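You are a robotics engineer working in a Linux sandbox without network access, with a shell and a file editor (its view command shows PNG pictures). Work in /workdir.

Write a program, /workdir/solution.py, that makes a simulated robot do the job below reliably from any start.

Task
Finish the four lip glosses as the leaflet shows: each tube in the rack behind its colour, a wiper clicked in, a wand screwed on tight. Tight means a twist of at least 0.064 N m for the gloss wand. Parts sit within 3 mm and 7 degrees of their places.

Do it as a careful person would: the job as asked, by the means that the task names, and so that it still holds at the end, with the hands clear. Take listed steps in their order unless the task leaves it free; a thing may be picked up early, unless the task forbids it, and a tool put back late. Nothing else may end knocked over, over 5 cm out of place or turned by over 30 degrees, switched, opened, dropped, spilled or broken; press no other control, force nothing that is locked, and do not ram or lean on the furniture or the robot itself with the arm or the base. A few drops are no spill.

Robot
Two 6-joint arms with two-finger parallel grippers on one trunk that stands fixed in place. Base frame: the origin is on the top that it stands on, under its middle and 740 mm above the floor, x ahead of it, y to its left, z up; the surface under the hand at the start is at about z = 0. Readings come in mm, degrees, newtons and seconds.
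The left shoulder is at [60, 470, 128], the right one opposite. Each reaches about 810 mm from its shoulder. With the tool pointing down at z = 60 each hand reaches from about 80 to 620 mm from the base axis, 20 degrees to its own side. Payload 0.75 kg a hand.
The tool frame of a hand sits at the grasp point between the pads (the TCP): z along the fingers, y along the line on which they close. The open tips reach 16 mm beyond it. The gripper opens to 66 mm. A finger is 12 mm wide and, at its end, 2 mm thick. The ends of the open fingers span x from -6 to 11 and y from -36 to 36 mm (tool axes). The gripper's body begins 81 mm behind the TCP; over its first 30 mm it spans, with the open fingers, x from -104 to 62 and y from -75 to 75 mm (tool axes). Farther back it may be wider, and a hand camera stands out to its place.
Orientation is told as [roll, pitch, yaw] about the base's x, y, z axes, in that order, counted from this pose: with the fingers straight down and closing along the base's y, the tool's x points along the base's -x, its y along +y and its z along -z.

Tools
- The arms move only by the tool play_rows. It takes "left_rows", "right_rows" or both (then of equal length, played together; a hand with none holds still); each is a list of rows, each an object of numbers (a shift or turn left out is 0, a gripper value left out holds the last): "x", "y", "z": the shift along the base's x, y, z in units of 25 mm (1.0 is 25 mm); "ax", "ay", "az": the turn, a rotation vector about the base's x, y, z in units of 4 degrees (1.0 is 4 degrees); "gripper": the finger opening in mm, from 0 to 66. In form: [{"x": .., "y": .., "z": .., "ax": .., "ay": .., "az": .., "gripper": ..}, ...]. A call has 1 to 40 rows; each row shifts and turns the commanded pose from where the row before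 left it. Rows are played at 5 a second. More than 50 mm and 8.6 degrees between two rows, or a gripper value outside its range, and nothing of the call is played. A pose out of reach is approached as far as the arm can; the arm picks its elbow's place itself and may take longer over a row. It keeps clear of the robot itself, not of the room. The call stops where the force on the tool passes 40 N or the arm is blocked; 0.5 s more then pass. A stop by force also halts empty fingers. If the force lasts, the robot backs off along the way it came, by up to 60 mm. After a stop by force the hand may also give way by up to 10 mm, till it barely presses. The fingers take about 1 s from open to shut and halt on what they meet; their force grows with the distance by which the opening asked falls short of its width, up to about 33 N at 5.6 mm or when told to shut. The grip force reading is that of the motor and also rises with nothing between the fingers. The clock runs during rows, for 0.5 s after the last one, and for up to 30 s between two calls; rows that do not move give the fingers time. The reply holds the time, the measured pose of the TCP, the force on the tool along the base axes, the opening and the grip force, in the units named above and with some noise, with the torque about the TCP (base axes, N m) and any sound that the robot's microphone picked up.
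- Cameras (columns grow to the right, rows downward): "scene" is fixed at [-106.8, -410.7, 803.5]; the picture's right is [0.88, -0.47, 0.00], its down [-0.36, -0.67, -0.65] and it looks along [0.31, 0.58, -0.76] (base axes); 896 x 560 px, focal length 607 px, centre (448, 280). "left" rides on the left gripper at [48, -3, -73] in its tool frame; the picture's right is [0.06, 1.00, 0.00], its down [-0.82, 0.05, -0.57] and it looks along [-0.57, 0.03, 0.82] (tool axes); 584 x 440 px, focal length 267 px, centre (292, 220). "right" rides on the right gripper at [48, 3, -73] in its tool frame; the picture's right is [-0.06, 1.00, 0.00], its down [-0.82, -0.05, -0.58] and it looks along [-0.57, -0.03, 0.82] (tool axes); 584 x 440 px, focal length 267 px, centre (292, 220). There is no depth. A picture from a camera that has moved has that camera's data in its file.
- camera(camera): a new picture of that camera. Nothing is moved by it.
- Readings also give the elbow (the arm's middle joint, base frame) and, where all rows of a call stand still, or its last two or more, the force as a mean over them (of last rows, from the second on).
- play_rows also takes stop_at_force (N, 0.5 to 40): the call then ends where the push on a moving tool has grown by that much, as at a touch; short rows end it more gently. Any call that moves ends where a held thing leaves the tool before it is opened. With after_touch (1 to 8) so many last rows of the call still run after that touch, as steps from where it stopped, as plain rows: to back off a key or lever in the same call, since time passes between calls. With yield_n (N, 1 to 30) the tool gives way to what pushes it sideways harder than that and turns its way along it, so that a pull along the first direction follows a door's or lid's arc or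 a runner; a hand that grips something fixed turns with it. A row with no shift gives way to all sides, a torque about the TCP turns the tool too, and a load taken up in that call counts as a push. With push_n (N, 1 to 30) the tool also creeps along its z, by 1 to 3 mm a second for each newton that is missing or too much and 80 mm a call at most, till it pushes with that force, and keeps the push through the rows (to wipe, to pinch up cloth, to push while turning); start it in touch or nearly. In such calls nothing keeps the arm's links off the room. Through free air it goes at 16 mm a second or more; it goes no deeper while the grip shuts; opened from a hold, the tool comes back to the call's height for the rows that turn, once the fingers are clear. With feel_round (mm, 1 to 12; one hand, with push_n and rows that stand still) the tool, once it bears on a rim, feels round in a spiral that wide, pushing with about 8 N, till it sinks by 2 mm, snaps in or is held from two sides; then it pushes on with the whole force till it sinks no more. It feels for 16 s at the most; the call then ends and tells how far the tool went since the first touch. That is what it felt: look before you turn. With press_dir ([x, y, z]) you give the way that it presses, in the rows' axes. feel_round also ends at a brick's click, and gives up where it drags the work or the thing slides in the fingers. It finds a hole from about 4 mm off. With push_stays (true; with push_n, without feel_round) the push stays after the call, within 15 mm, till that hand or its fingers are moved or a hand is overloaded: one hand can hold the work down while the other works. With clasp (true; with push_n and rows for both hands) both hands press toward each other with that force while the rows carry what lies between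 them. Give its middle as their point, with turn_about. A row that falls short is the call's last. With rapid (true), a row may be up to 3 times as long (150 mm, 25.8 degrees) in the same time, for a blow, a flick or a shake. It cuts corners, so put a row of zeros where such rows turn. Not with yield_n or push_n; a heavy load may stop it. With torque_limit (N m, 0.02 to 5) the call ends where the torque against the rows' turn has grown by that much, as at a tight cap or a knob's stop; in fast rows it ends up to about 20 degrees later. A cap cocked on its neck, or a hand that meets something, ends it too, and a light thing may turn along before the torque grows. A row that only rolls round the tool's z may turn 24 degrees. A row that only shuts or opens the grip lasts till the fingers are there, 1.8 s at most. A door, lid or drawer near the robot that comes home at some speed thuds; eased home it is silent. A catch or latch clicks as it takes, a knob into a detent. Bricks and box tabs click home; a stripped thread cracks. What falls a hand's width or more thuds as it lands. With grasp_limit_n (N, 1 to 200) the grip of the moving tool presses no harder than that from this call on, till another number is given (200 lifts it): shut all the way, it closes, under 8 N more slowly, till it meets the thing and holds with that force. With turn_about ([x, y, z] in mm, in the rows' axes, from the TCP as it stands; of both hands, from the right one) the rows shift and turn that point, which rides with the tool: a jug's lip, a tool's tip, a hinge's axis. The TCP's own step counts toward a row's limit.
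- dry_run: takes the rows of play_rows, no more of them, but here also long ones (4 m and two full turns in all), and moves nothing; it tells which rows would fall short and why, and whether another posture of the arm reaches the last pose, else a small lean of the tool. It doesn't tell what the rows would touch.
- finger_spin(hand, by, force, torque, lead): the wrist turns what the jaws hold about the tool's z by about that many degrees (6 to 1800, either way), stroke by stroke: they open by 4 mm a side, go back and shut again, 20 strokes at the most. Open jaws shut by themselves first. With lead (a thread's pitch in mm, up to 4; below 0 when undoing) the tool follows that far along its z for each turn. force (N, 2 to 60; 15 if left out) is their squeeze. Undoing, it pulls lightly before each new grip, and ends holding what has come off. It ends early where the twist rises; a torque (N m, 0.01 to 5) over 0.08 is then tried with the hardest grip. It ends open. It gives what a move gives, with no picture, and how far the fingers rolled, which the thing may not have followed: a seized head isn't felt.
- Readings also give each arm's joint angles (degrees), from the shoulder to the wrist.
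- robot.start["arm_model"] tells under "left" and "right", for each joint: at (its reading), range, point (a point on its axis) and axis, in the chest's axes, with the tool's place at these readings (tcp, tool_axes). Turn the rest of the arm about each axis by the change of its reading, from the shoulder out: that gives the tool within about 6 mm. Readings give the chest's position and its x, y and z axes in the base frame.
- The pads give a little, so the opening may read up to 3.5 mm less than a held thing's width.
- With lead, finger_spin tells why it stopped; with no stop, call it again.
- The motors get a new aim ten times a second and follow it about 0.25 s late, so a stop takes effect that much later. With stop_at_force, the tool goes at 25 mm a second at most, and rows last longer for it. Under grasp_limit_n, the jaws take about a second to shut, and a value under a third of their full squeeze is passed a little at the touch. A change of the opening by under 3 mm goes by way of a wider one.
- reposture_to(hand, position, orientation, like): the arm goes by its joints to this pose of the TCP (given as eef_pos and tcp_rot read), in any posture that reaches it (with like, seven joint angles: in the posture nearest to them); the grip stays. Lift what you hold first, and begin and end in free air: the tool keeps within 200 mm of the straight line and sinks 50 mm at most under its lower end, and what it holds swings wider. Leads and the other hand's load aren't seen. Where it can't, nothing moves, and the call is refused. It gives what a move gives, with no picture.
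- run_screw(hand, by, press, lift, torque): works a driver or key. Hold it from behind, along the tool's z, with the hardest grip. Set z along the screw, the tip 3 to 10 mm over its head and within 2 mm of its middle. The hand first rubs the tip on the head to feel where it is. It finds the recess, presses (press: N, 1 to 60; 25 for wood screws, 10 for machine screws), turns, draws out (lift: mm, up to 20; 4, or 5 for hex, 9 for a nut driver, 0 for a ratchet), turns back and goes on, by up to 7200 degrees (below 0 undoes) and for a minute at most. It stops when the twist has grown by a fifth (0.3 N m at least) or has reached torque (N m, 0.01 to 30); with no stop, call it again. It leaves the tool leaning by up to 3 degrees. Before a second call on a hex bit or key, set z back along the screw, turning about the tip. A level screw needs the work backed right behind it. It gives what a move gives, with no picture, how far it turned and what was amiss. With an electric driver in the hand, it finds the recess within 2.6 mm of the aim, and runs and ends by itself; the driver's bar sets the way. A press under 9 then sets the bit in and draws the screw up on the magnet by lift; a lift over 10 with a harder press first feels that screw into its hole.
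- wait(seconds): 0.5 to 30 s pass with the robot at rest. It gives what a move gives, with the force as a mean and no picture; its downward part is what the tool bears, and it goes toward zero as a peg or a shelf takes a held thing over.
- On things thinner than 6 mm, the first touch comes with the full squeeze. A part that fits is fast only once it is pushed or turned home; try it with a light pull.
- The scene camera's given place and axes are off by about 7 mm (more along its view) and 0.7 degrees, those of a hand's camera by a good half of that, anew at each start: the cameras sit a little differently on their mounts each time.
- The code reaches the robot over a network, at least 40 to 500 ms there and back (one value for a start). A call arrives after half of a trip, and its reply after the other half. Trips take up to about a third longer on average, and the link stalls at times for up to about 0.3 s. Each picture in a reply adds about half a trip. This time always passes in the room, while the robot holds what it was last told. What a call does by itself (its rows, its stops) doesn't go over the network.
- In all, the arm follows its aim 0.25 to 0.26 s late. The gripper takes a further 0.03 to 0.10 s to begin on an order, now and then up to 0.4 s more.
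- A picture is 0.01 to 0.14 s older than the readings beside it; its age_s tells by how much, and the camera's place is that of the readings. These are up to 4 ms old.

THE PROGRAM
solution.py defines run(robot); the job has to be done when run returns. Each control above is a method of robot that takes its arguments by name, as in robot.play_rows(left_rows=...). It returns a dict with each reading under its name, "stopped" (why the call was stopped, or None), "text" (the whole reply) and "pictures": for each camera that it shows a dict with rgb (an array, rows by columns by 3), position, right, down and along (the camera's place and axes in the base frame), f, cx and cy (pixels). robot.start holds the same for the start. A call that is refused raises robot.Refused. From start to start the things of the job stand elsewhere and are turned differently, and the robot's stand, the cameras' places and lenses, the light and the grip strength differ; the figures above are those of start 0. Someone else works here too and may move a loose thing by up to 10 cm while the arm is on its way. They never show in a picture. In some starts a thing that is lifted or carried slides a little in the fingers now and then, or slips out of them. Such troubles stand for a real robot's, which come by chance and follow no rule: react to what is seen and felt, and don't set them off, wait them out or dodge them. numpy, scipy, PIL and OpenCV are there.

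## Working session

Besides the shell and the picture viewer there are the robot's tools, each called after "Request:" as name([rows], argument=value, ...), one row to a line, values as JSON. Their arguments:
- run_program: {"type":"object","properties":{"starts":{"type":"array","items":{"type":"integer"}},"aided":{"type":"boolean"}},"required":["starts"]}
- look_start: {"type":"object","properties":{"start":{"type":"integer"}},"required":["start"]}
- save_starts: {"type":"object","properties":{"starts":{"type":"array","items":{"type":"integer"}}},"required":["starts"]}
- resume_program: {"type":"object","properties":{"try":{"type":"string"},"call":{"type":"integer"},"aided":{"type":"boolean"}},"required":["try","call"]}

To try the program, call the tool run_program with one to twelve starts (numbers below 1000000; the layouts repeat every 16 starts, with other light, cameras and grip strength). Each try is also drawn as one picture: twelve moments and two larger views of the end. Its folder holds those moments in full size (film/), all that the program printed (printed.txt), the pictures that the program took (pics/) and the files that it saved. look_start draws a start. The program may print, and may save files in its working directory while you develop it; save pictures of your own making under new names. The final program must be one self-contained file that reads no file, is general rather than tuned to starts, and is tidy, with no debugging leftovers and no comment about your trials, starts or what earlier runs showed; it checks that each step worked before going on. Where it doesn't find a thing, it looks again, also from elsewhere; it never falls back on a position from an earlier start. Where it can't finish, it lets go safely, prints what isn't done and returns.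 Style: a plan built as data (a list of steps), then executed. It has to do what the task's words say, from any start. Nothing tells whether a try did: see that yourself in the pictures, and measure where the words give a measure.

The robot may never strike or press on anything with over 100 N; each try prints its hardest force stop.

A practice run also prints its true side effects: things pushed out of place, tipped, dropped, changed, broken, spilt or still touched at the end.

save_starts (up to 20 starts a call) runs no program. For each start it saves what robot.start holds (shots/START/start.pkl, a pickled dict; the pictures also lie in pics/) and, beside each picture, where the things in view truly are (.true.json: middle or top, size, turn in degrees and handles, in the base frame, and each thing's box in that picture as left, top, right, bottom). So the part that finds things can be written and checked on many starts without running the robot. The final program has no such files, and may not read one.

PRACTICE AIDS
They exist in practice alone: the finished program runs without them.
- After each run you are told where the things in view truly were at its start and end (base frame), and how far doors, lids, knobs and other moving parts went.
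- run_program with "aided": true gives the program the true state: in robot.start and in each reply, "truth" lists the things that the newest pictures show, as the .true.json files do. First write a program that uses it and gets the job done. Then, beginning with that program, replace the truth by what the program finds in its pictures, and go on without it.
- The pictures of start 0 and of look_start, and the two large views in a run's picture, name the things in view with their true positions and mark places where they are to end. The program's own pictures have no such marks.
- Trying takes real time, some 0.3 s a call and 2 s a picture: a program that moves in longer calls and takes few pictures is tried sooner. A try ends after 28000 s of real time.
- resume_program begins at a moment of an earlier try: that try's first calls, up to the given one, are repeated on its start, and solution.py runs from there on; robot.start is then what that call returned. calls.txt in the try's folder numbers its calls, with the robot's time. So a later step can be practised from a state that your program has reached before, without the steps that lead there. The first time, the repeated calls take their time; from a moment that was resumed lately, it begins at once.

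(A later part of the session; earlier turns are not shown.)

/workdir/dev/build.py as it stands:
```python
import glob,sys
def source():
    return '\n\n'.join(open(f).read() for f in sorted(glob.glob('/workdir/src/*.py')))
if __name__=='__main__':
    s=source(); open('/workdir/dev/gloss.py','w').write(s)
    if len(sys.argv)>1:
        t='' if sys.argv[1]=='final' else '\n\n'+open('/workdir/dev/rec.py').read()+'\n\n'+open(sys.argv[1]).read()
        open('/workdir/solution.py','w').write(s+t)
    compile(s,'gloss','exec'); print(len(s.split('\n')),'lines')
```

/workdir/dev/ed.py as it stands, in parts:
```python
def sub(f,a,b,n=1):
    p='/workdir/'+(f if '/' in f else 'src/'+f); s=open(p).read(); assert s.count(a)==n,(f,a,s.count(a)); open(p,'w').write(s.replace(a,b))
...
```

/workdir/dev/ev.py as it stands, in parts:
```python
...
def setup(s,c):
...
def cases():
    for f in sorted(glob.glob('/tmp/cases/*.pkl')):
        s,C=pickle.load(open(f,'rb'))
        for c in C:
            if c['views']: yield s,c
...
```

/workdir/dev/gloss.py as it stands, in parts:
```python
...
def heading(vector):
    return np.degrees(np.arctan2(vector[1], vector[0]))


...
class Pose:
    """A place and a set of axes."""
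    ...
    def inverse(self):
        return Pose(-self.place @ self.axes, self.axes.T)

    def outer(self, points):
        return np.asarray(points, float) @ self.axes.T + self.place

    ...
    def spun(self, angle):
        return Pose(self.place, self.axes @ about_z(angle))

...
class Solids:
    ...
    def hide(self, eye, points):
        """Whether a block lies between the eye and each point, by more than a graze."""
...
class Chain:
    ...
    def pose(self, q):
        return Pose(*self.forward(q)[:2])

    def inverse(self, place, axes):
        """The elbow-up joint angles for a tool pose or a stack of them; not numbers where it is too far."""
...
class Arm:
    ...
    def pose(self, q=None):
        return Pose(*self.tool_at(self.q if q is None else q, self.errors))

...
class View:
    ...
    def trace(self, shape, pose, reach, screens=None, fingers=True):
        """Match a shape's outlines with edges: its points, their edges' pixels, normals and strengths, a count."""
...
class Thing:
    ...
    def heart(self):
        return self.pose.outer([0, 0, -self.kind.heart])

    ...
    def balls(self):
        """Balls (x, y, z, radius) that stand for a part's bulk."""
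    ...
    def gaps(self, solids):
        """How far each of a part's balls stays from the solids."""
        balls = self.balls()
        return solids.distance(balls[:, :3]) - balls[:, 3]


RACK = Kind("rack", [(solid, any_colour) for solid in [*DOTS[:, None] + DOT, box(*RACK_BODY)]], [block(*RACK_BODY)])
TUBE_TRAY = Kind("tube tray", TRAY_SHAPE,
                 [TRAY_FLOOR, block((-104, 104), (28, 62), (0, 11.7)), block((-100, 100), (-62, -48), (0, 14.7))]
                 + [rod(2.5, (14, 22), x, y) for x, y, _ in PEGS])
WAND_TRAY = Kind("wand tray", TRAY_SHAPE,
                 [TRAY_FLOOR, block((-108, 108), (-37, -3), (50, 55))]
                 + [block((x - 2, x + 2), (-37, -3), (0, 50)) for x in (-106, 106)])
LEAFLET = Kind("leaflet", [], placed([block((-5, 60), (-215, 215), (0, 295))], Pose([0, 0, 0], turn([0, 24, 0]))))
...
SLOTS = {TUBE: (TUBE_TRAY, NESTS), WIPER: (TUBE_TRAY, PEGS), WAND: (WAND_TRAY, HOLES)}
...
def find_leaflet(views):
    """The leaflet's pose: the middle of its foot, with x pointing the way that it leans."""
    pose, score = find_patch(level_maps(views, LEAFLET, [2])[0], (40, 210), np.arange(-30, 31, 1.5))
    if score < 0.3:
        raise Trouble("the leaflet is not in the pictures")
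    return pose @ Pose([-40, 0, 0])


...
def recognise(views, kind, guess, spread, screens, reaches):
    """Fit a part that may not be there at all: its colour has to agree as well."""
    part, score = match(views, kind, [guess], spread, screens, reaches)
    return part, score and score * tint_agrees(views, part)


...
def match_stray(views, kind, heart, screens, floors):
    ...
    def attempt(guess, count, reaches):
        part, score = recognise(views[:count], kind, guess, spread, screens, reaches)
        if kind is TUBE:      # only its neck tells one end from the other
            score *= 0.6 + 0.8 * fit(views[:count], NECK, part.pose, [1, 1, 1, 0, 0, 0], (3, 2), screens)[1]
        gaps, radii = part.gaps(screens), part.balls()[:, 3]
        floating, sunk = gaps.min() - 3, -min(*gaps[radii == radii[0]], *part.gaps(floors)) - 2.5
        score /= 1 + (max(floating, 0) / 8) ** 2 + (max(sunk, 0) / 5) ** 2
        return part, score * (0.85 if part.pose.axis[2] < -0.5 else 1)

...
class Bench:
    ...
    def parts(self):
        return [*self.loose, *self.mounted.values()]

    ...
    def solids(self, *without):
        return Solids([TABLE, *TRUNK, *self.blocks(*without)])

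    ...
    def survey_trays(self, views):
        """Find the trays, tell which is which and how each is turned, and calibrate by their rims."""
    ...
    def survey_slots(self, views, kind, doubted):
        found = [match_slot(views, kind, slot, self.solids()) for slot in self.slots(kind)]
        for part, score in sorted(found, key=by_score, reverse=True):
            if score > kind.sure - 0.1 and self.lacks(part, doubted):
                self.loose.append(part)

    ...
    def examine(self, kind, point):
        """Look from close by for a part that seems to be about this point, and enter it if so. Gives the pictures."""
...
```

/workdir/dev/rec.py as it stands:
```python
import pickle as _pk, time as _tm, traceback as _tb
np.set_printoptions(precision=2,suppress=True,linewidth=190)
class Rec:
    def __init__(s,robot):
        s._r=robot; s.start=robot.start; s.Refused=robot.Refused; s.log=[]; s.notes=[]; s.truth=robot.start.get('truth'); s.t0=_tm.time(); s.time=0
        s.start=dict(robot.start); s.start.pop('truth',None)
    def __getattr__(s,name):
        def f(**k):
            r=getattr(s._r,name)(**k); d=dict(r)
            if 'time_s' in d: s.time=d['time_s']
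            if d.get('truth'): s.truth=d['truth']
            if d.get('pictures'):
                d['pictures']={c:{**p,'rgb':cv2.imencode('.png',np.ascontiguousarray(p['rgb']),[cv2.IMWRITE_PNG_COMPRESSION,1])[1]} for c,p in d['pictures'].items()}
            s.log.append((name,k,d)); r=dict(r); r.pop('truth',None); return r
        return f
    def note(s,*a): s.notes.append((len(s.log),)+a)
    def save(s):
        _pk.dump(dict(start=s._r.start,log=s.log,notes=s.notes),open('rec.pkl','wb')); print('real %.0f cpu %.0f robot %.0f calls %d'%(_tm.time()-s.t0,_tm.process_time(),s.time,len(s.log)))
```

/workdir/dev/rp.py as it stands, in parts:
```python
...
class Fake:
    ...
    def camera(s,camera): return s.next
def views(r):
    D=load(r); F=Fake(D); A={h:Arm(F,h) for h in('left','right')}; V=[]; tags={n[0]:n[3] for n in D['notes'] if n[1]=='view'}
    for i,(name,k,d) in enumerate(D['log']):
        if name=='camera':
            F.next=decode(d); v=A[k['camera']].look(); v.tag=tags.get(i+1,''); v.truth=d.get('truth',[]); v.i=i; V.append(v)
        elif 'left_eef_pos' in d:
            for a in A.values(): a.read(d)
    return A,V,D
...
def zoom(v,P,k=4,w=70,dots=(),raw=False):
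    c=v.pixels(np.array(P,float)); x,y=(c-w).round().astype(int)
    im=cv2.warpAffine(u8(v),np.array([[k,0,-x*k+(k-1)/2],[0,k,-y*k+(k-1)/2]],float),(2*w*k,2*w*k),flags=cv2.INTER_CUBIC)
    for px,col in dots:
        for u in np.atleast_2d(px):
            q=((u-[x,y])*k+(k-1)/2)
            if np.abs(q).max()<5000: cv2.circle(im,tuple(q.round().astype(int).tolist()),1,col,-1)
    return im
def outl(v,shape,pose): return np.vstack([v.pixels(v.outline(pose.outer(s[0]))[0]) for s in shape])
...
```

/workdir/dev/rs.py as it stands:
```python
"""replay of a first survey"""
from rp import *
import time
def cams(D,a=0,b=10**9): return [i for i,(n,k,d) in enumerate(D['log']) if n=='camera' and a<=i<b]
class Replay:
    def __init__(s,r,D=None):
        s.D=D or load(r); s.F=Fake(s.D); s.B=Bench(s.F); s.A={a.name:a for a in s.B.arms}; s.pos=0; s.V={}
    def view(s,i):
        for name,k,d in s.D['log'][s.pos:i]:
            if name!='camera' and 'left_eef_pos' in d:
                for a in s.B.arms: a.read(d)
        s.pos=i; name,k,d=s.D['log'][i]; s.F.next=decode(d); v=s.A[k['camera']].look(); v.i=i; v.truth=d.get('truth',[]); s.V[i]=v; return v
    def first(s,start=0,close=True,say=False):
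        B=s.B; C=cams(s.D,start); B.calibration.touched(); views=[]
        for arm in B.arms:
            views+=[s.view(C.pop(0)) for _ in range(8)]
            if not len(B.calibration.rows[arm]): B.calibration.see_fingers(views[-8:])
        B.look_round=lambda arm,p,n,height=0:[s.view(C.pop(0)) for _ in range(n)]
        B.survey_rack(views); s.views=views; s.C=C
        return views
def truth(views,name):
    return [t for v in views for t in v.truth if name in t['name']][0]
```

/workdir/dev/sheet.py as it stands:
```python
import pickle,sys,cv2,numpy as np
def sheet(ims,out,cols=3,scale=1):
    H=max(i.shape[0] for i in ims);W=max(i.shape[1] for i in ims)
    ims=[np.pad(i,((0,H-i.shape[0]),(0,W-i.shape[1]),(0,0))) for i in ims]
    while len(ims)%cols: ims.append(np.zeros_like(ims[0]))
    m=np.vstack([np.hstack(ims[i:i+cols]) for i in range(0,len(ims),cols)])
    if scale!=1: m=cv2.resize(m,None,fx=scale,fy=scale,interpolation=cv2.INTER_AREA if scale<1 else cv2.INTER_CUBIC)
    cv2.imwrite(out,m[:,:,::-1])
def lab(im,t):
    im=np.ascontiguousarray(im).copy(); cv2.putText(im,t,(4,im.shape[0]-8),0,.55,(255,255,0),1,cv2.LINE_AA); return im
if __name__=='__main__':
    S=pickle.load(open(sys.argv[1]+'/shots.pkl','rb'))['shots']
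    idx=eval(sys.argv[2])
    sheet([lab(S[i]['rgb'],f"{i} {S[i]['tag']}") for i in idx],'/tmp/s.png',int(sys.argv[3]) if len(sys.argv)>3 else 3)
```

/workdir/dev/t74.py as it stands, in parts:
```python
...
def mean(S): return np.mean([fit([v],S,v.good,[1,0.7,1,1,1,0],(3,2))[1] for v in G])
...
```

```bash
cd /workdir/dev; cat ../src/85_finish.py ../src/90_plan.py
```

```text
# ---------------------------------------------------------------- clicking and screwing

PITCH, THREAD = 2.75, 720.0      # the wand's thread: mm a turn, and degrees in all
CAP_OPENING = 32.0


def look_over(bench, arm, part, above):
    """From about this tool pose, make sure that the rack stands where it did, and find the part on it."""
    before, points = bench.fixtures[RACK].pose, np.vstack([part.pose.outer(ring(9, 0)[::2]), bench.dots()])
    view = bench.look_from_near(arm, above, points, 15, bench.column(part.colour))
    seen = see_rack(bench, view) or any([see_rack(bench, each) for each in bench.look_round(arm, bench.dots(), 2)])
    if not seen or bench.rack_moved(before):
        raise Trouble("the rack is not where it was seen")
    refit(bench, view, part, 2.5)


def click(bench, kind, colour):
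    """Press the wiper into the tube's neck with the fingertips, until it snaps."""
    wiper, solids = bench.mounted[kind, colour], bench.solids(*bench.column(colour))
    hold = Pose([3.5, 0, 16], FINGERS_DOWN)
    plans = [(*best_spin(arm, wiper, hold, [[0 * UP]], 6, solids), arm) for arm in bench.arms]
    _, spin, arm = min(plans, key=lambda plan: plan[0] + 2 * (plan[2] in bench.parked))
    if spin is None:
        raise Trouble(f"no hand reaches the {colour} wiper from above")
    look_over(bench, arm, wiper, raised(wiper.pose.spun(spin) @ hold.inverse(), hand_balls(OPEN)))
    goal, snaps = wiper.pose.spun(spin) @ hold.inverse(), arm.snaps
    bench.travel(arm, goal.shifted(UP * 14), 6)
    glide(arm, goal.shifted(UP * 4), hold.place, 6)
    for depth in range(4, 35, 6):
        goals = [goal.shifted(-UP * each) for each in (depth - 3, depth, depth)]
        if arm.play(arm.joints_for(stack(goals)), touching=True) or arm.snaps > snaps:
            break
    rise(arm, 30, 10)
    bench.presses[colour] += 1
    wiper.fast = arm.snaps > snaps or bench.presses[colour] > 2      # found in its seat after each full press
    if not wiper.fast:
        wiper.stray = True
        raise Trouble(f"the {colour} wiper did not snap in")


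def over_cap(arm, top, roll):
    """The posture with the pads round a cap whose top is there, and the wrist rolled clockwise by so much."""
    return np.r_[arm.joints_for(Pose(top - UP * 6, FINGERS_DOWN))[:5], arm.chain.sense * roll]


def free_rolls(bench, arm, wand):
    """The longest run of wrist rolls over the cap that keeps the hand clear: its cost, the arm, and its ends."""
    rolls = np.arange(-140, 141, 10)
    q = np.array([over_cap(arm, wand.pose.place - UP * 5, roll) for roll in rolls])
    free = clearance(arm, q, hand_balls(CAP_OPENING), bench.solids(*bench.column(wand.colour))) > 6
    runs = np.split(rolls, np.flatnonzero(np.diff(free)) + 1)[int(not free[0])::2]
    first, last = max(runs, key=len, default=rolls[:1])[[0, -1]]
    return strain(arm, q).min() + (600 / (last - first) if last - first >= 40 else np.inf), arm, first, last


def tighten(bench, kind, colour):
    """Screw the wand down stroke by stroke, and draw it tight against the end of its thread."""
    wand, turned = bench.mounted[kind, colour], bench.turned
    cost, arm, first, last = min((free_rolls(bench, arm, wand) for arm in bench.arms), key=by_cost)
    if np.isinf(cost):
        raise Trouble(f"no hand has room to turn the {colour} wand")
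    look_over(bench, arm, wand, raised(arm.pose(over_cap(arm, wand.pose.place, first)), hand_balls(OPEN), CLEAR + 10))
    top, budget = at_height(wand.pose.place, kind.top), turned[colour] + 1.5 * THREAD

    def roll():
        return arm.chain.sense * arm.q[5]

    def posture(at, further=0.0):
        return over_cap(arm, top - UP * PITCH * np.clip(turned[colour] + further, 0, THREAD) / 360, at)

    def twist(by, step, limit):
        """Turn the cap, and tell whether the twist grew by the limit."""
        start = roll()
        path = np.linspace(arm.q, posture(start + by, by), int(abs(by) / step) + 2)[1:]
        stopped = arm.play(path, torque_limit=limit)
        turned[colour] += roll() - start
        return bool(stopped)

    def stroke():
        """Turn on as far as the wrist has room. Tells whether the cap stood firm against twice the twist asked."""
        while last - roll() > 12:
            if twist(min(100, last - roll()), 8 if turned[colour] < THREAD - 140 else 5, 0.06) and last - roll() > 12:
                before = turned[colour]
                if twist(min(24, last - roll()), 1.5, 0.13) and turned[colour] - before < 10:
                    return True
        return False

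    bench.travel(arm, arm.pose(posture(first)).shifted(UP * 34), CAP_OPENING)
    arm.settle(arm.pose(posture(first)).shifted(UP * 32), (0, 0, 11), 1.5, 3, 2.5)
    glide(arm, arm.pose(posture(first)), (0, 0, 11), 16)
    try:
        while turned[colour] < budget:
            if abs(arm.grip(0) - kind.width) > 3:
                raise Trouble(f"the fingers do not hold the {colour} cap")
            if stroke():
                wand.fast = turned[colour] > THREAD - 60
                if turned[colour] < THREAD / 2:
                    twist(first - roll(), 5, 0.3)      # a cap that went on askew is undone
                break
            arm.grip(CAP_OPENING)
            arm.follow(arm.sweep(arm.q, posture(first)))
            arm.settle(arm.pose(posture(first)), (0, 0, 11), 1, 1.5, 3, 3)
    finally:
        arm.grip(CAP_OPENING)
        rise(arm, 30, 14)
    if not wand.fast:
        raise Trouble(f"the {colour} wand is not tight after {turned[colour]:.0f} degrees")
# ---------------------------------------------------------------- the plan

Step = collections.namedtuple("Step", "text action kind colour")


def build_plan():
    """The leaflet's steps: all tubes, then all wipers, then all wands."""
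    plan = [Step("stand the tube in the rack", mount, TUBE, colour) for colour in COLOURS]
    for colour in COLOURS:
        plan.append(Step("set a wiper in the neck", mount, WIPER, colour))
        plan.append(Step("click the wiper in", click, WIPER, colour))
    plan += [Step("set a wand in the tube", mount, WAND, colour) for colour in COLOURS]
    plan += [Step("screw the wand tight", tighten, WAND, colour) for colour in COLOURS]
    return plan


def is_done(bench, step):
    part = bench.mounted.get((step.kind, step.colour))
    return bool(part) and not part.stray and (step.action is mount or part.fast)


def next_step(bench, plan, tries):
    """The first step that is not done, leaving out each gloss whose next step has had all its tries."""
    waiting = [step for step in plan if not is_done(bench, step)]
    stuck = {step.colour for step in waiting if tries[step] == len(SHIFTS)}
    return next((step for step in waiting if step.colour not in stuck), None)


def run(robot):
    bench, plan, tries = Bench(robot), build_plan(), collections.Counter()
    troubles = (Trouble, robot.Refused, ValueError)
    while step := next_step(bench, plan, tries):
        tries[step] += 1
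        try:
            if not bench.known:
                bench.survey(tries[step] - 1)
            step.action(bench, step.kind, step.colour)
        except troubles as trouble:
            print(f"{step.colour}, {step.text}: {trouble}")
            bench.known = False
    for arm in bench.arms:
        try:
            bench.park(arm)
        except troubles as trouble:
            print(f"parking the {arm.name} arm: {trouble}")
    undone = [step for step in plan if not is_done(bench, step)]
    for step in undone:
        print(f"Not done: {step.colour}, {step.text}")
    if not undone:
        print("All four glosses are finished.")
```

```bash
cd /workdir/dev; sleep 150; cat rp.py | head -60; wc -l /tmp/new2_*.txt /tmp/new.txt; cat /tmp/new2_*.txt | sort -n > /tmp/new2.txt; for f in /tmp/new.txt /tmp/new2.txt; do echo $f; awk '{print $4}' $f | sort | uniq -c; done; grep -v " ok " /tmp/new2.txt; ls /tmp/cut
```

```text
import pickle,glob,sys
import gloss
from gloss import *
from sheet import sheet,lab
np.set_printoptions(precision=2,suppress=True,linewidth=190)
def path(r): return r if '/' in r else '/workdir/runs/'+r
def load(r): return pickle.load(open(path(r)+'/rec.pkl','rb'))
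def decode(d):
    d=dict(d); d['pictures']={c:{**p,'rgb':cv2.imdecode(p['rgb'],1)} for c,p in d['pictures'].items()}; return d
class Fake:
    def __init__(s,D): s.start=D['start']; s.next=None
    def camera(s,camera): return s.next
def views(r):
    D=load(r); F=Fake(D); A={h:Arm(F,h) for h in('left','right')}; V=[]; tags={n[0]:n[3] for n in D['notes'] if n[1]=='view'}
    for i,(name,k,d) in enumerate(D['log']):
        if name=='camera':
            F.next=decode(d); v=A[k['camera']].look(); v.tag=tags.get(i+1,''); v.truth=d.get('truth',[]); v.i=i; V.append(v)
        elif 'left_eef_pos' in d:
            for a in A.values(): a.read(d)
    return A,V,D
def u8(v): return np.clip(v.rgb*1.15,0,255).astype('u1')
def zoom(v,P,k=4,w=70,dots=(),raw=False):
    c=v.pixels(np.array(P,float)); x,y=(c-w).round().astype(int)
    im=cv2.warpAffine(u8(v),np.array([[k,0,-x*k+(k-1)/2],[0,k,-y*k+(k-1)/2]],float),(2*w*k,2*w*k),flags=cv2.INTER_CUBIC)
    for px,col in dots:
        for u in np.atleast_2d(px):
            q=((u-[x,y])*k+(k-1)/2)
            if np.abs(q).max()<5000: cv2.circle(im,tuple(q.round().astype(int).tolist()),1,col,-1)
    return im
def outl(v,shape,pose): return np.vstack([v.pixels(v.outline(pose.outer(s[0]))[0]) for s in shape])
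def things(V,name):
    T=[]
    for v in V:
        for t in v.truth:
            if name in t['name'] and not any(norm(np.array(u['centre'])-t['centre'])<8 for u in T): T.append(t)
    return T
def tpose(t): return Pose([t['centre'][0],t['centre'][1],0],about_z(t['yaw']))
   55 /tmp/new2_0.txt
   52 /tmp/new2_1.txt
  153 /tmp/new.txt
  260 total
/tmp/new.txt
      2 BAD
      2 FALSE
     16 MISS
     15 none
    118 ok
/tmp/new2.txt
      1 BAD
      2 FALSE
     12 MISS
     15 none
     77 ok
 10 116:704 wand none ['0.00'] 1s
 14 108:151 tube FALSE ['0.00', '0.45', '0.48', 'rival 0.42'] 5s
 19 108:834 wand none ['0.01'] 1s
 21 108:849 wand none ['0.00'] 1s
 22 109:206 wand MISS tilt 0 at 13 ['0.37', '0.34', '0.30'] 8s
 23 109:214 wand MISS tilt 91 at 18 ['0.39', '0.39'] 5s
 24 109:220 wand MISS tilt 0 at 20 ['0.47', '0.31', '0.32'] 10s
 27 109:410 wand MISS tilt 0 at 17 ['0.45', '0.45', '0.19'] 9s
 29 109:424 wand MISS tilt 0 at 20 ['0.51', '0.51', '0.25'] 6s
 30 109:430 wand MISS tilt 0 at 19 ['0.48', '0.48', '0.26'] 6s
 31 109:436 wand MISS tilt 0 at 21 ['0.48', '0.49', '0.26'] 8s
 34 109:875 tube BAD err [ 6.6 -2.3 -0.5] tilt 179/180 ['0.46', 'rival 0.25'] 4s
 35 109:883 tube none ['0.03', 'rival 0.03'] 1s
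 37 109:899 tube none ['0.14', '0.05', '0.04', 'rival 0.20'] 5s
 39 109:913 wand MISS tilt 0 at 17 ['0.49', '0.49', '0.19'] 6s
 40 109:919 wand MISS tilt 0 at 19 ['0.47', '0.47', '0.28'] 7s
 41 109:965 tube none ['0.04', 'rival 0.30'] 4s
 48 109:1653 wand MISS tilt 0 at 20 ['0.48', '0.48', '0.48'] 8s
 50 110:212 tube none ['0.01', '0.01', '0.02', 'rival 0.11'] 4s
 54 110:290 tube MISS tilt 90 at 4 ['0.68', 'rival 0.00'] 3s
 55 110:415 wiper none ['0.00', '0.22'] 3s
 62 111:186 tube FALSE ['0.00', '0.62', '0.62', 'rival 0.34'] 6s
 67 111:735 wand none ['0.00'] 1s
 86 113:704 wiper none ['0.00'] 1s
 89 113:993 wand MISS tilt 91 at 56 ['0.09', '0.07', '0.07'] 2s
 95 114:147 tube none ['0.01', 'rival 0.04'] 1s
 98 114:203 tube none ['0.02', 'rival 0.04'] 2s
100 114:775 tube none ['0.02', 'rival 0.03'] 1s
101 114:789 wand none ['0.04', '0.05'] 1s
108 117:395 wiper none ['0.00'] 1s
025_start108
025_start109
025_start111
025_start113
025_start114
025_start148
```

```bash
cd /workdir/dev; export OMP_NUM_THREADS=1; grep -v " ok " /tmp/new.txt | grep -v none; sed -i 's/B.survey_rack(views); s.views/B.survey_rack(views,B.arms[::-1]); s.views/' rs.py; cat > t81.py <<'EOF'
from rs import *
R=Replay('/tmp/cut/025_start109'); V=R.first(); B=R.B
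print('order',B.order,'rack',B.fixtures[RACK].pose.place,heading(B.fixtures[RACK].pose.axes[:,0]),'cost',B.calibration.cost)
print(truth(V,'rack'))
B.survey_trays(V)
for k in (TUBE_TRAY,WAND_TRAY): print(k.name,B.fixtures[k].pose.place,heading(B.fixtures[k].pose.axes[:,0]),truth(V,k.name)['centre'])
for a in B.arms: print(a.name,a.errors)
B.fixtures[LEAFLET]=Thing(LEAFLET,find_leaflet(V))
for kind in SLOTS: B.survey_slots(V,kind,[])
for p in B.loose: print(p.kind.name,p.pose.place)
EOF
timeout 400 python t81.py
```

```text
 14 108:151 tube FALSE ['0.00', '0.45', '0.48', 'rival 0.42'] 5s
 22 109:206 wand MISS tilt 0 at 13 ['0.37', '0.34', '0.30'] 8s
 23 109:214 wand MISS tilt 91 at 18 ['0.39', '0.39'] 4s
 24 109:220 wand MISS tilt 0 at 20 ['0.47', '0.31', '0.32'] 10s
 27 109:410 wand MISS tilt 0 at 17 ['0.45', '0.45', '0.19'] 9s
 29 109:424 wand MISS tilt 0 at 20 ['0.51', '0.51', '0.25'] 7s
 30 109:430 wand MISS tilt 0 at 19 ['0.48', '0.48', '0.26'] 7s
 31 109:436 wand MISS tilt 0 at 21 ['0.48', '0.49', '0.26'] 9s
 34 109:875 tube MISS tilt 180 at 7 ['0.32', '0.08', '0.32', 'rival 0.09'] 5s
 36 109:891 tube MISS tilt 180 at 7 ['0.31', '0.08', '0.33', 'rival 0.32'] 8s
 39 109:913 wand MISS tilt 0 at 17 ['0.49', '0.49', '0.19'] 7s
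 40 109:919 wand MISS tilt 0 at 19 ['0.47', '0.47', '0.28'] 8s
 42 109:972 tube MISS tilt 180 at 5 ['0.30', '0.09', '0.30', 'rival 0.18'] 7s
 43 109:1047 tube MISS tilt 180 at 15 ['0.32', '0.08', '0.33', 'rival 0.34'] 10s
 48 109:1653 wand MISS tilt 0 at 20 ['0.48', '0.48', '0.48'] 8s
 54 110:290 tube MISS tilt 90 at 4 ['0.68', 'rival 0.00'] 3s
 56 110:422 wiper BAD err [-1.6  1.6 -0.5] tilt 70/180 ['0.59', '0.04', '0.62'] 3s
 62 111:186 tube FALSE ['0.00', '0.61', 'rival 0.34'] 4s
 89 113:993 wand MISS tilt 91 at 56 ['0.09', '0.07', '0.07'] 2s
125 119:493 wand BAD err [ 40.9 -13.4  -0.8] tilt 90/90 ['0.80'] 1s
order ['pink', 'orange', 'red', 'purple'] rack [293.18  30.69   0.  ] 131.94717066957148 cost 32.45292397968275
{'name': 'filling rack', 'centre': [294.0, 31.0, 14.0], 'size': [208.0, 62.0, 27.0], 'yaw': 132.0, 'tilt': 0, 'foot_top_z': [0.0, 27.0]}
tube tray [275.02 268.8    0.  ] -87.23746741023866 [277.0, 270.0, 11.0]
wand tray [ 290.49 -263.68    0.  ] -94.49614277431454 [289.0, -263.0, 28.0]
left [-1.37 -0.12 -0.12  2.95  1.38  0.34  0.19 -0.19  0.    0.04 -1.15 -1.61 -4.94 -0.04  0.17 -0.14]
right [ 1.34 -0.23  0.32 -2.62 -1.92  0.94  0.26  0.02 -0.   -0.04 -1.92 -0.98  2.59  0.07  0.2   0.06]
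tube [321.18 243.82  62.85]
tube [315.87 351.75  63.15]
tube [323.62 189.76  62.63]
tube [318.46 297.74  63.31]
wiper [218.76 292.93  26.64]
wiper [216.42 346.95  26.5 ]
wiper [221.7  238.95  26.17]
wiper [224.19 184.94  25.98]
wand [ 277.58 -181.38   90.52]
wand [ 273.37 -235.36   91.  ]
wand [ 268.94 -289.09   91.1 ]
```

```bash
cd /workdir/dev; export OMP_NUM_THREADS=1; cat /tmp/new2_*.txt | sort -n > /tmp/new2.txt; awk '{print $4}' /tmp/new2.txt | sort | uniq -c; grep -v " ok " /tmp/new2.txt | awk '$1>108'; cat > t82.py <<'EOF'
import sys
sys.argv=['ev','gloss']
from ev import *
for j,(s,c) in enumerate(cases()):
    if j in (14,62,54,125):
        B,V,kind,true=setup(s,c); Q=[V]; B.look_round=lambda *a,**k:Q.pop() if Q else []
        before=len(B.loose); B.examine(kind,c['point'])
        print(j,c['run'],c['at'],'point',c['point'],'found',[ (p.pose.outer([0,0,-kind.length/2]),p.pose.axis) for p in B.loose[before:]])
        print('  known',[(p.pose.outer([0,0,-kind.length/2]).round(),p.stray) for p in B.parts() if p.kind is kind])
        print('  truth',{(t['name'],tuple(t['centre']),t.get('tilt')) for v in V for t in v.truth if c['kind'] in t['name'] and 'tray' not in t['name']})
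EOF
timeout 300 python t82.py
```

```text
      1 BAD
      2 FALSE
     12 MISS
     15 none
     98 ok
14 025_start108 151 point [175.2 -13.1  31.5] found [(array([162.01,  50.73,  12.46]), array([-0.02,  1.  , -0.1 ]))]
  known [(array([320., 198.,  33.]), False), (array([314., 306.,  33.]), False), (array([162.,  51.,  12.]), True), (array([184., -36.,  34.]), False)]
  truth {('orange gloss tube', (167.0, 51.0, 11.0), 90), ('pink gloss tube', (187.0, -37.0, 35.0), 0), ('red gloss tube', (324.0, 198.0, 35.0), 0), ('purple gloss tube', (319.0, 306.0, 35.0), 0)}
54 025_start110 290 point [175.1 162.4  13. ] found []
  known [(array([328., -75.,  34.]), False), (array([284., -47.,  34.]), False), (array([240., -20.,  34.]), False), (array([195.,   7.,  34.]), False)]
  truth {('pink gloss tube', (329.0, -72.0, 35.0), 0), ('orange gloss tube', (284.0, -45.0, 35.0), 0), ('red gloss tube', (241.0, -17.0, 35.0), 0), ('purple gloss tube', (178.0, 161.0, 11.0), 90)}
62 025_start111 186 point [347.4 190.9   9.9] found [(array([383.62, 136.97,  11.08]), array([ 0.21, -0.98, -0.01]))]
  known [(array([328., 225.,  32.]), False), (array([333., 333.,  32.]), False), (array([384., 137.,  11.]), True), (array([125., -54.,  34.]), False)]
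  truth {('pink gloss tube', (131.0, -55.0, 35.0), 0), ('orange gloss tube', (393.0, 134.0, 11.0), 90), ('red gloss tube', (337.0, 221.0, 35.0), 0), ('purple gloss tube', (343.0, 329.0, 35.0), 0)}
125 025_start119 493 point [ 242.3 -215.9   16.5] found [(array([ 263.47, -218.26,   16.23]), array([-0.95,  0.31,  0.  ]))]
  known [(array([ 261., -292.,   51.]), False), (array([ 260., -346.,   51.]), False), (array([ 267., -184.,   51.]), False), (array([ 263., -218.,   16.]), True)]
  truth {('gloss wand', (227.0, -207.0, 17.0), 90), ('gloss wand', (264.0, -348.0, 52.0), 0), ('gloss wand', (270.0, -186.0, 52.0), 0), ('gloss wand', (265.0, -294.0, 52.0), 0)}
```

```bash
cd /workdir/dev; export OMP_NUM_THREADS=1; cat > t83.py <<'EOF'
import sys
sys.argv=['ev','gloss']
from ev import *
from rp import zoom,outl
from sheet import sheet
for j,(s,c) in enumerate(cases()):
    if j==125:
        B,V,kind,true=setup(s,c); Q=[V]; B.look_round=lambda *a,**k:Q.pop() if Q else []
        B.examine(kind,c['point']); p=B.loose[-1]
        mid=Pose(p.heart()); flip=mid.spun(180)@mid.inverse()@p.pose
        sol=B.solids(p)
        for g in (p.pose,flip):
            q,sc=recognise(V,kind,g,[4,4,4,12,12,0],sol,(5,3,2)); print(q.pose.place,q.pose.axis,sc,[ (v.trace(kind.shape,q.pose,2,sol)[4],v.trace(kind.shape,q.pose,2,sol)[3].sum()) for v in V])
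        ims=[zoom(v,p.heart(),3,90,[(outl(v,kind.shape,p.pose),(255,0,0)),(outl(v,kind.shape,flip),(0,0,255))]) for v in V]
        cv2.imwrite('/tmp/s.png',np.hstack(ims)[...,::-1])
EOF
timeout 300 python t83.py
```

```text
[ 226.32 -206.38   16.43] [-0.95  0.3   0.01] 0.799517519370633 [(np.int64(61), np.float64(56.142094373703)), (np.int64(57), np.float64(55.337143966129844)), (np.int64(54), np.float64(47.98693050657))]
[ 261.77 -217.69   16.09] [ 0.95 -0.31 -0.01] 0.7892379832015566 [(np.int64(108), np.float64(104.42551061085292)), (np.int64(107), np.float64(105.82848269598824)), (np.int64(90), np.float64(88.5919735091073))]
```

View /tmp/s.png

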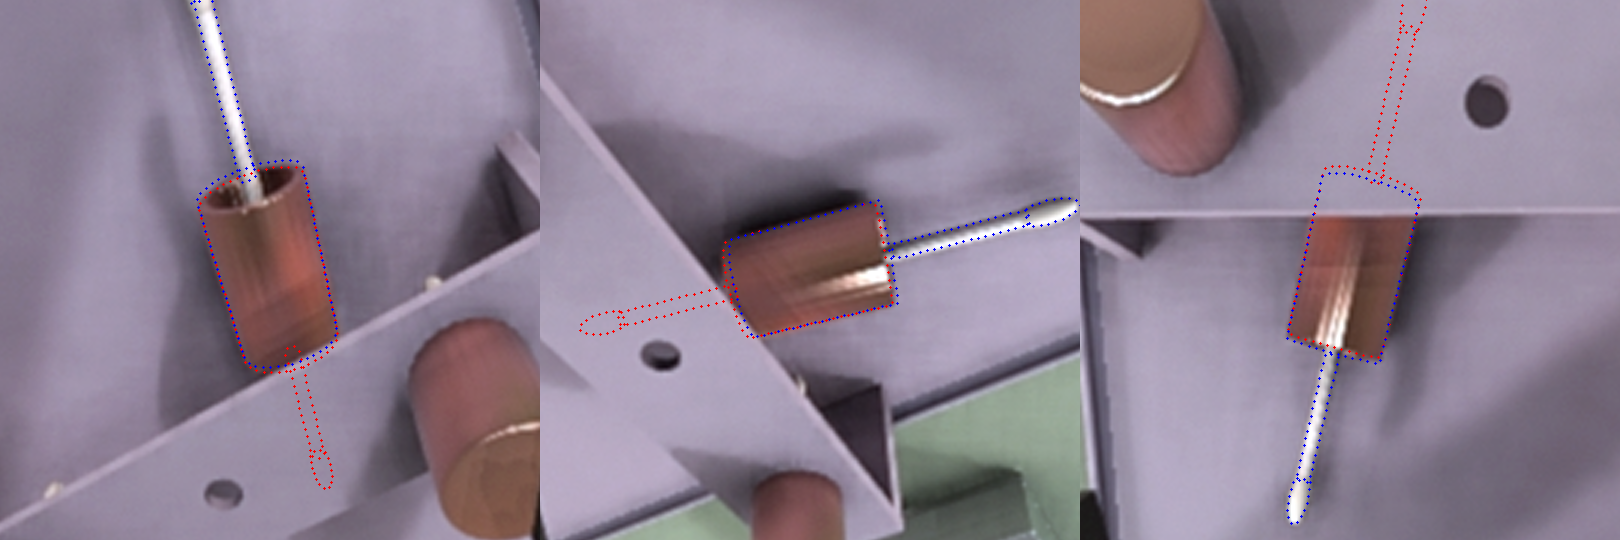

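```bash
cd /workdir/dev; export OMP_NUM_THREADS=1; cat ed.py; python - <<'EOF'
from ed import *
sub('50_find','''        gaps, radii = part.gaps(screens), part.balls()[:, 3]
        floating, sunk = gaps.min() - 3, -min(*gaps[radii == radii[0]], *part.gaps(floors)) - 2.5
        score /= 1 + (max(floating, 0) / 8) ** 2 + (max(sunk, 0) / 5) ** 2
''','''        gaps, balls = part.gaps(screens), part.balls()
        floating, sunk = gaps.min() - 3, -min(*gaps[balls[:, 3] == balls[0, 3]], *part.gaps(floors)) - 2.5
        unseen = np.mean([screens.hide(view.camera.place, balls[:, :3]) for view in views[:count]] or 0)
        score /= 1 + (max(floating, 0) / 8) ** 2 + (max(sunk, 0) / 5) ** 2 + 0.12 * unseen
''')
EOF
python build.py; pkill -f ev.py; (timeout 560 python ev.py gloss 0/2 > /tmp/new3_0.txt 2>&1 &) ; timeout 560 python ev.py gloss 1/2 > /tmp/new3_1.txt 2>&1; sleep 5;  cat /tmp/new3_*.txt | sort -n > /tmp/new3.txt; awk '{print $4}' /tmp/new3.txt | sort | uniq -c; grep -v " ok " /tmp/new3.txt | grep -v none
```

```text
def sub(f,a,b,n=1):
    p='/workdir/'+(f if '/' in f else 'src/'+f); s=open(p).read(); assert s.count(a)==n,(f,a,s.count(a)); open(p,'w').write(s.replace(a,b))
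def between(f,a,b,new):
    p='/workdir/'+(f if '/' in f else 'src/'+f); s=open(p).read(); i=s.index(a); j=s.index(b,i) if b else len(s); open(p,'w').write(s[:i]+new+s[j:])
2025 lines
      2 BAD
      2 FALSE
     12 MISS
     15 none
    120 ok
 14 108:151 tube FALSE ['0.00', '0.45', '0.48', 'rival 0.42'] 6s
 22 109:206 wand MISS tilt 0 at 13 ['0.37', '0.34', '0.30'] 8s
 23 109:214 wand MISS tilt 91 at 18 ['0.39', '0.39'] 5s
 24 109:220 wand MISS tilt 0 at 20 ['0.47', '0.31', '0.32'] 12s
 27 109:410 wand MISS tilt 0 at 17 ['0.45', '0.45', '0.19'] 10s
 29 109:424 wand MISS tilt 0 at 20 ['0.51', '0.51', '0.25'] 6s
 30 109:430 wand MISS tilt 0 at 19 ['0.48', '0.48', '0.26'] 6s
 31 109:436 wand MISS tilt 0 at 21 ['0.48', '0.49', '0.26'] 9s
 34 109:875 tube BAD err [ 6.6 -2.3 -0.5] tilt 179/180 ['0.46', 'rival 0.25'] 3s
 39 109:913 wand MISS tilt 0 at 17 ['0.49', '0.49', '0.19'] 6s
 40 109:919 wand MISS tilt 0 at 19 ['0.47', '0.47', '0.28'] 7s
 48 109:1653 wand MISS tilt 0 at 20 ['0.48', '0.48', '0.48'] 8s
 54 110:290 tube MISS tilt 90 at 4 ['0.68', 'rival 0.00'] 3s
 62 111:186 tube FALSE ['0.00', '0.62', '0.62', 'rival 0.34'] 7s
 89 113:993 wand MISS tilt 91 at 56 ['0.09', '0.07', '0.07'] 2s
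125 119:493 wand BAD err [ 40.9 -13.4  -0.8] tilt 90/90 ['0.80'] 2s
Traceback (most recent call last):
  File "<stdin>", line 2, in <module>
  File "/workdir/dev/ed.py", line 2, in sub
    p='/workdir/'+(f if '/' in f else 'src/'+f); s=open(p).read(); assert s.count(a)==n,(f,a,s.count(a)); open(p,'w').write(s.replace(a,b))
                                                   ~~~~^^^
FileNotFoundError: [Errno 2] No such file or directory: '/workdir/src/50_find'
```

```bash
cd /workdir/dev; export OMP_NUM_THREADS=1; python - <<'EOF'
from ed import *
sub('50_find.py','''        gaps, radii = part.gaps(screens), part.balls()[:, 3]
        floating, sunk = gaps.min() - 3, -min(*gaps[radii == radii[0]], *part.gaps(floors)) - 2.5
        score /= 1 + (max(floating, 0) / 8) ** 2 + (max(sunk, 0) / 5) ** 2
''','''        gaps, balls = part.gaps(screens), part.balls()
        floating, sunk = gaps.min() - 3, -min(*gaps[balls[:, 3] == balls[0, 3]], *part.gaps(floors)) - 2.5
        unseen = np.mean([screens.hide(view.camera.place, balls[:, :3]) for view in views[:count]] or 0)
        score /= 1 + (max(floating, 0) / 8) ** 2 + (max(sunk, 0) / 5) ** 2 + 0.12 * unseen
''')
EOF
python build.py; (timeout 560 python ev.py gloss 0/2 > /tmp/new4_0.txt 2>&1 &) ; timeout 560 python ev.py gloss 1/2 > /tmp/new4_1.txt 2>&1; sleep 12;  cat /tmp/new4_*.txt | sort -n > /tmp/new4.txt; awk '{print $4}' /tmp/new4.txt | sort | uniq -c; grep -v " ok " /tmp/new4.txt | grep -v none; grep "^125" /tmp/new4.txt
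```

```text
2026 lines
      1 BAD
      2 FALSE
     12 MISS
     15 none
    123 ok
 14 108:151 tube FALSE ['0.00', '0.45', '0.48', 'rival 0.42'] 6s
 22 109:206 wand MISS tilt 0 at 13 ['0.37', '0.34', '0.30'] 9s
 23 109:214 wand MISS tilt 91 at 18 ['0.39', '0.39'] 7s
 24 109:220 wand MISS tilt 0 at 20 ['0.46', '0.30', '0.32'] 12s
 27 109:410 wand MISS tilt 0 at 17 ['0.45', '0.45', '0.18'] 11s
 29 109:424 wand MISS tilt 0 at 20 ['0.51', '0.51', '0.25'] 7s
 30 109:430 wand MISS tilt 0 at 19 ['0.48', '0.48', '0.25'] 8s
 31 109:436 wand MISS tilt 0 at 21 ['0.48', '0.49', '0.25'] 10s
 34 109:875 tube BAD err [ 6.6 -2.3 -0.5] tilt 179/180 ['0.46', 'rival 0.25'] 4s
 39 109:913 wand MISS tilt 0 at 17 ['0.49', '0.49', '0.19'] 8s
 40 109:919 wand MISS tilt 0 at 19 ['0.47', '0.47', '0.27'] 10s
 48 109:1653 wand MISS tilt 0 at 20 ['0.48', '0.48', '0.48'] 10s
 54 110:290 tube MISS tilt 90 at 4 ['0.68', 'rival 0.00'] 3s
 62 111:186 tube FALSE ['0.00', '0.62', '0.62', 'rival 0.34'] 7s
 89 113:993 wand MISS tilt 91 at 56 ['0.09', '0.07', '0.07'] 2s
125 119:493 wand ok  err [ 2.1 -0.9 -0.3] tilt 91/90 ['0.78'] 2s
```

```bash
cd /workdir/dev; python build.py final; python lint.py; rm -rf src_026; cp -r ../src src_026; cp ../solution.py solution_026_final.py
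```

```text
2026 lines
unused ['run']
undefined top ys
undefined top x
undefined top each
undefined top solid
undefined top y
undefined top radius
undefined top top
long []
```

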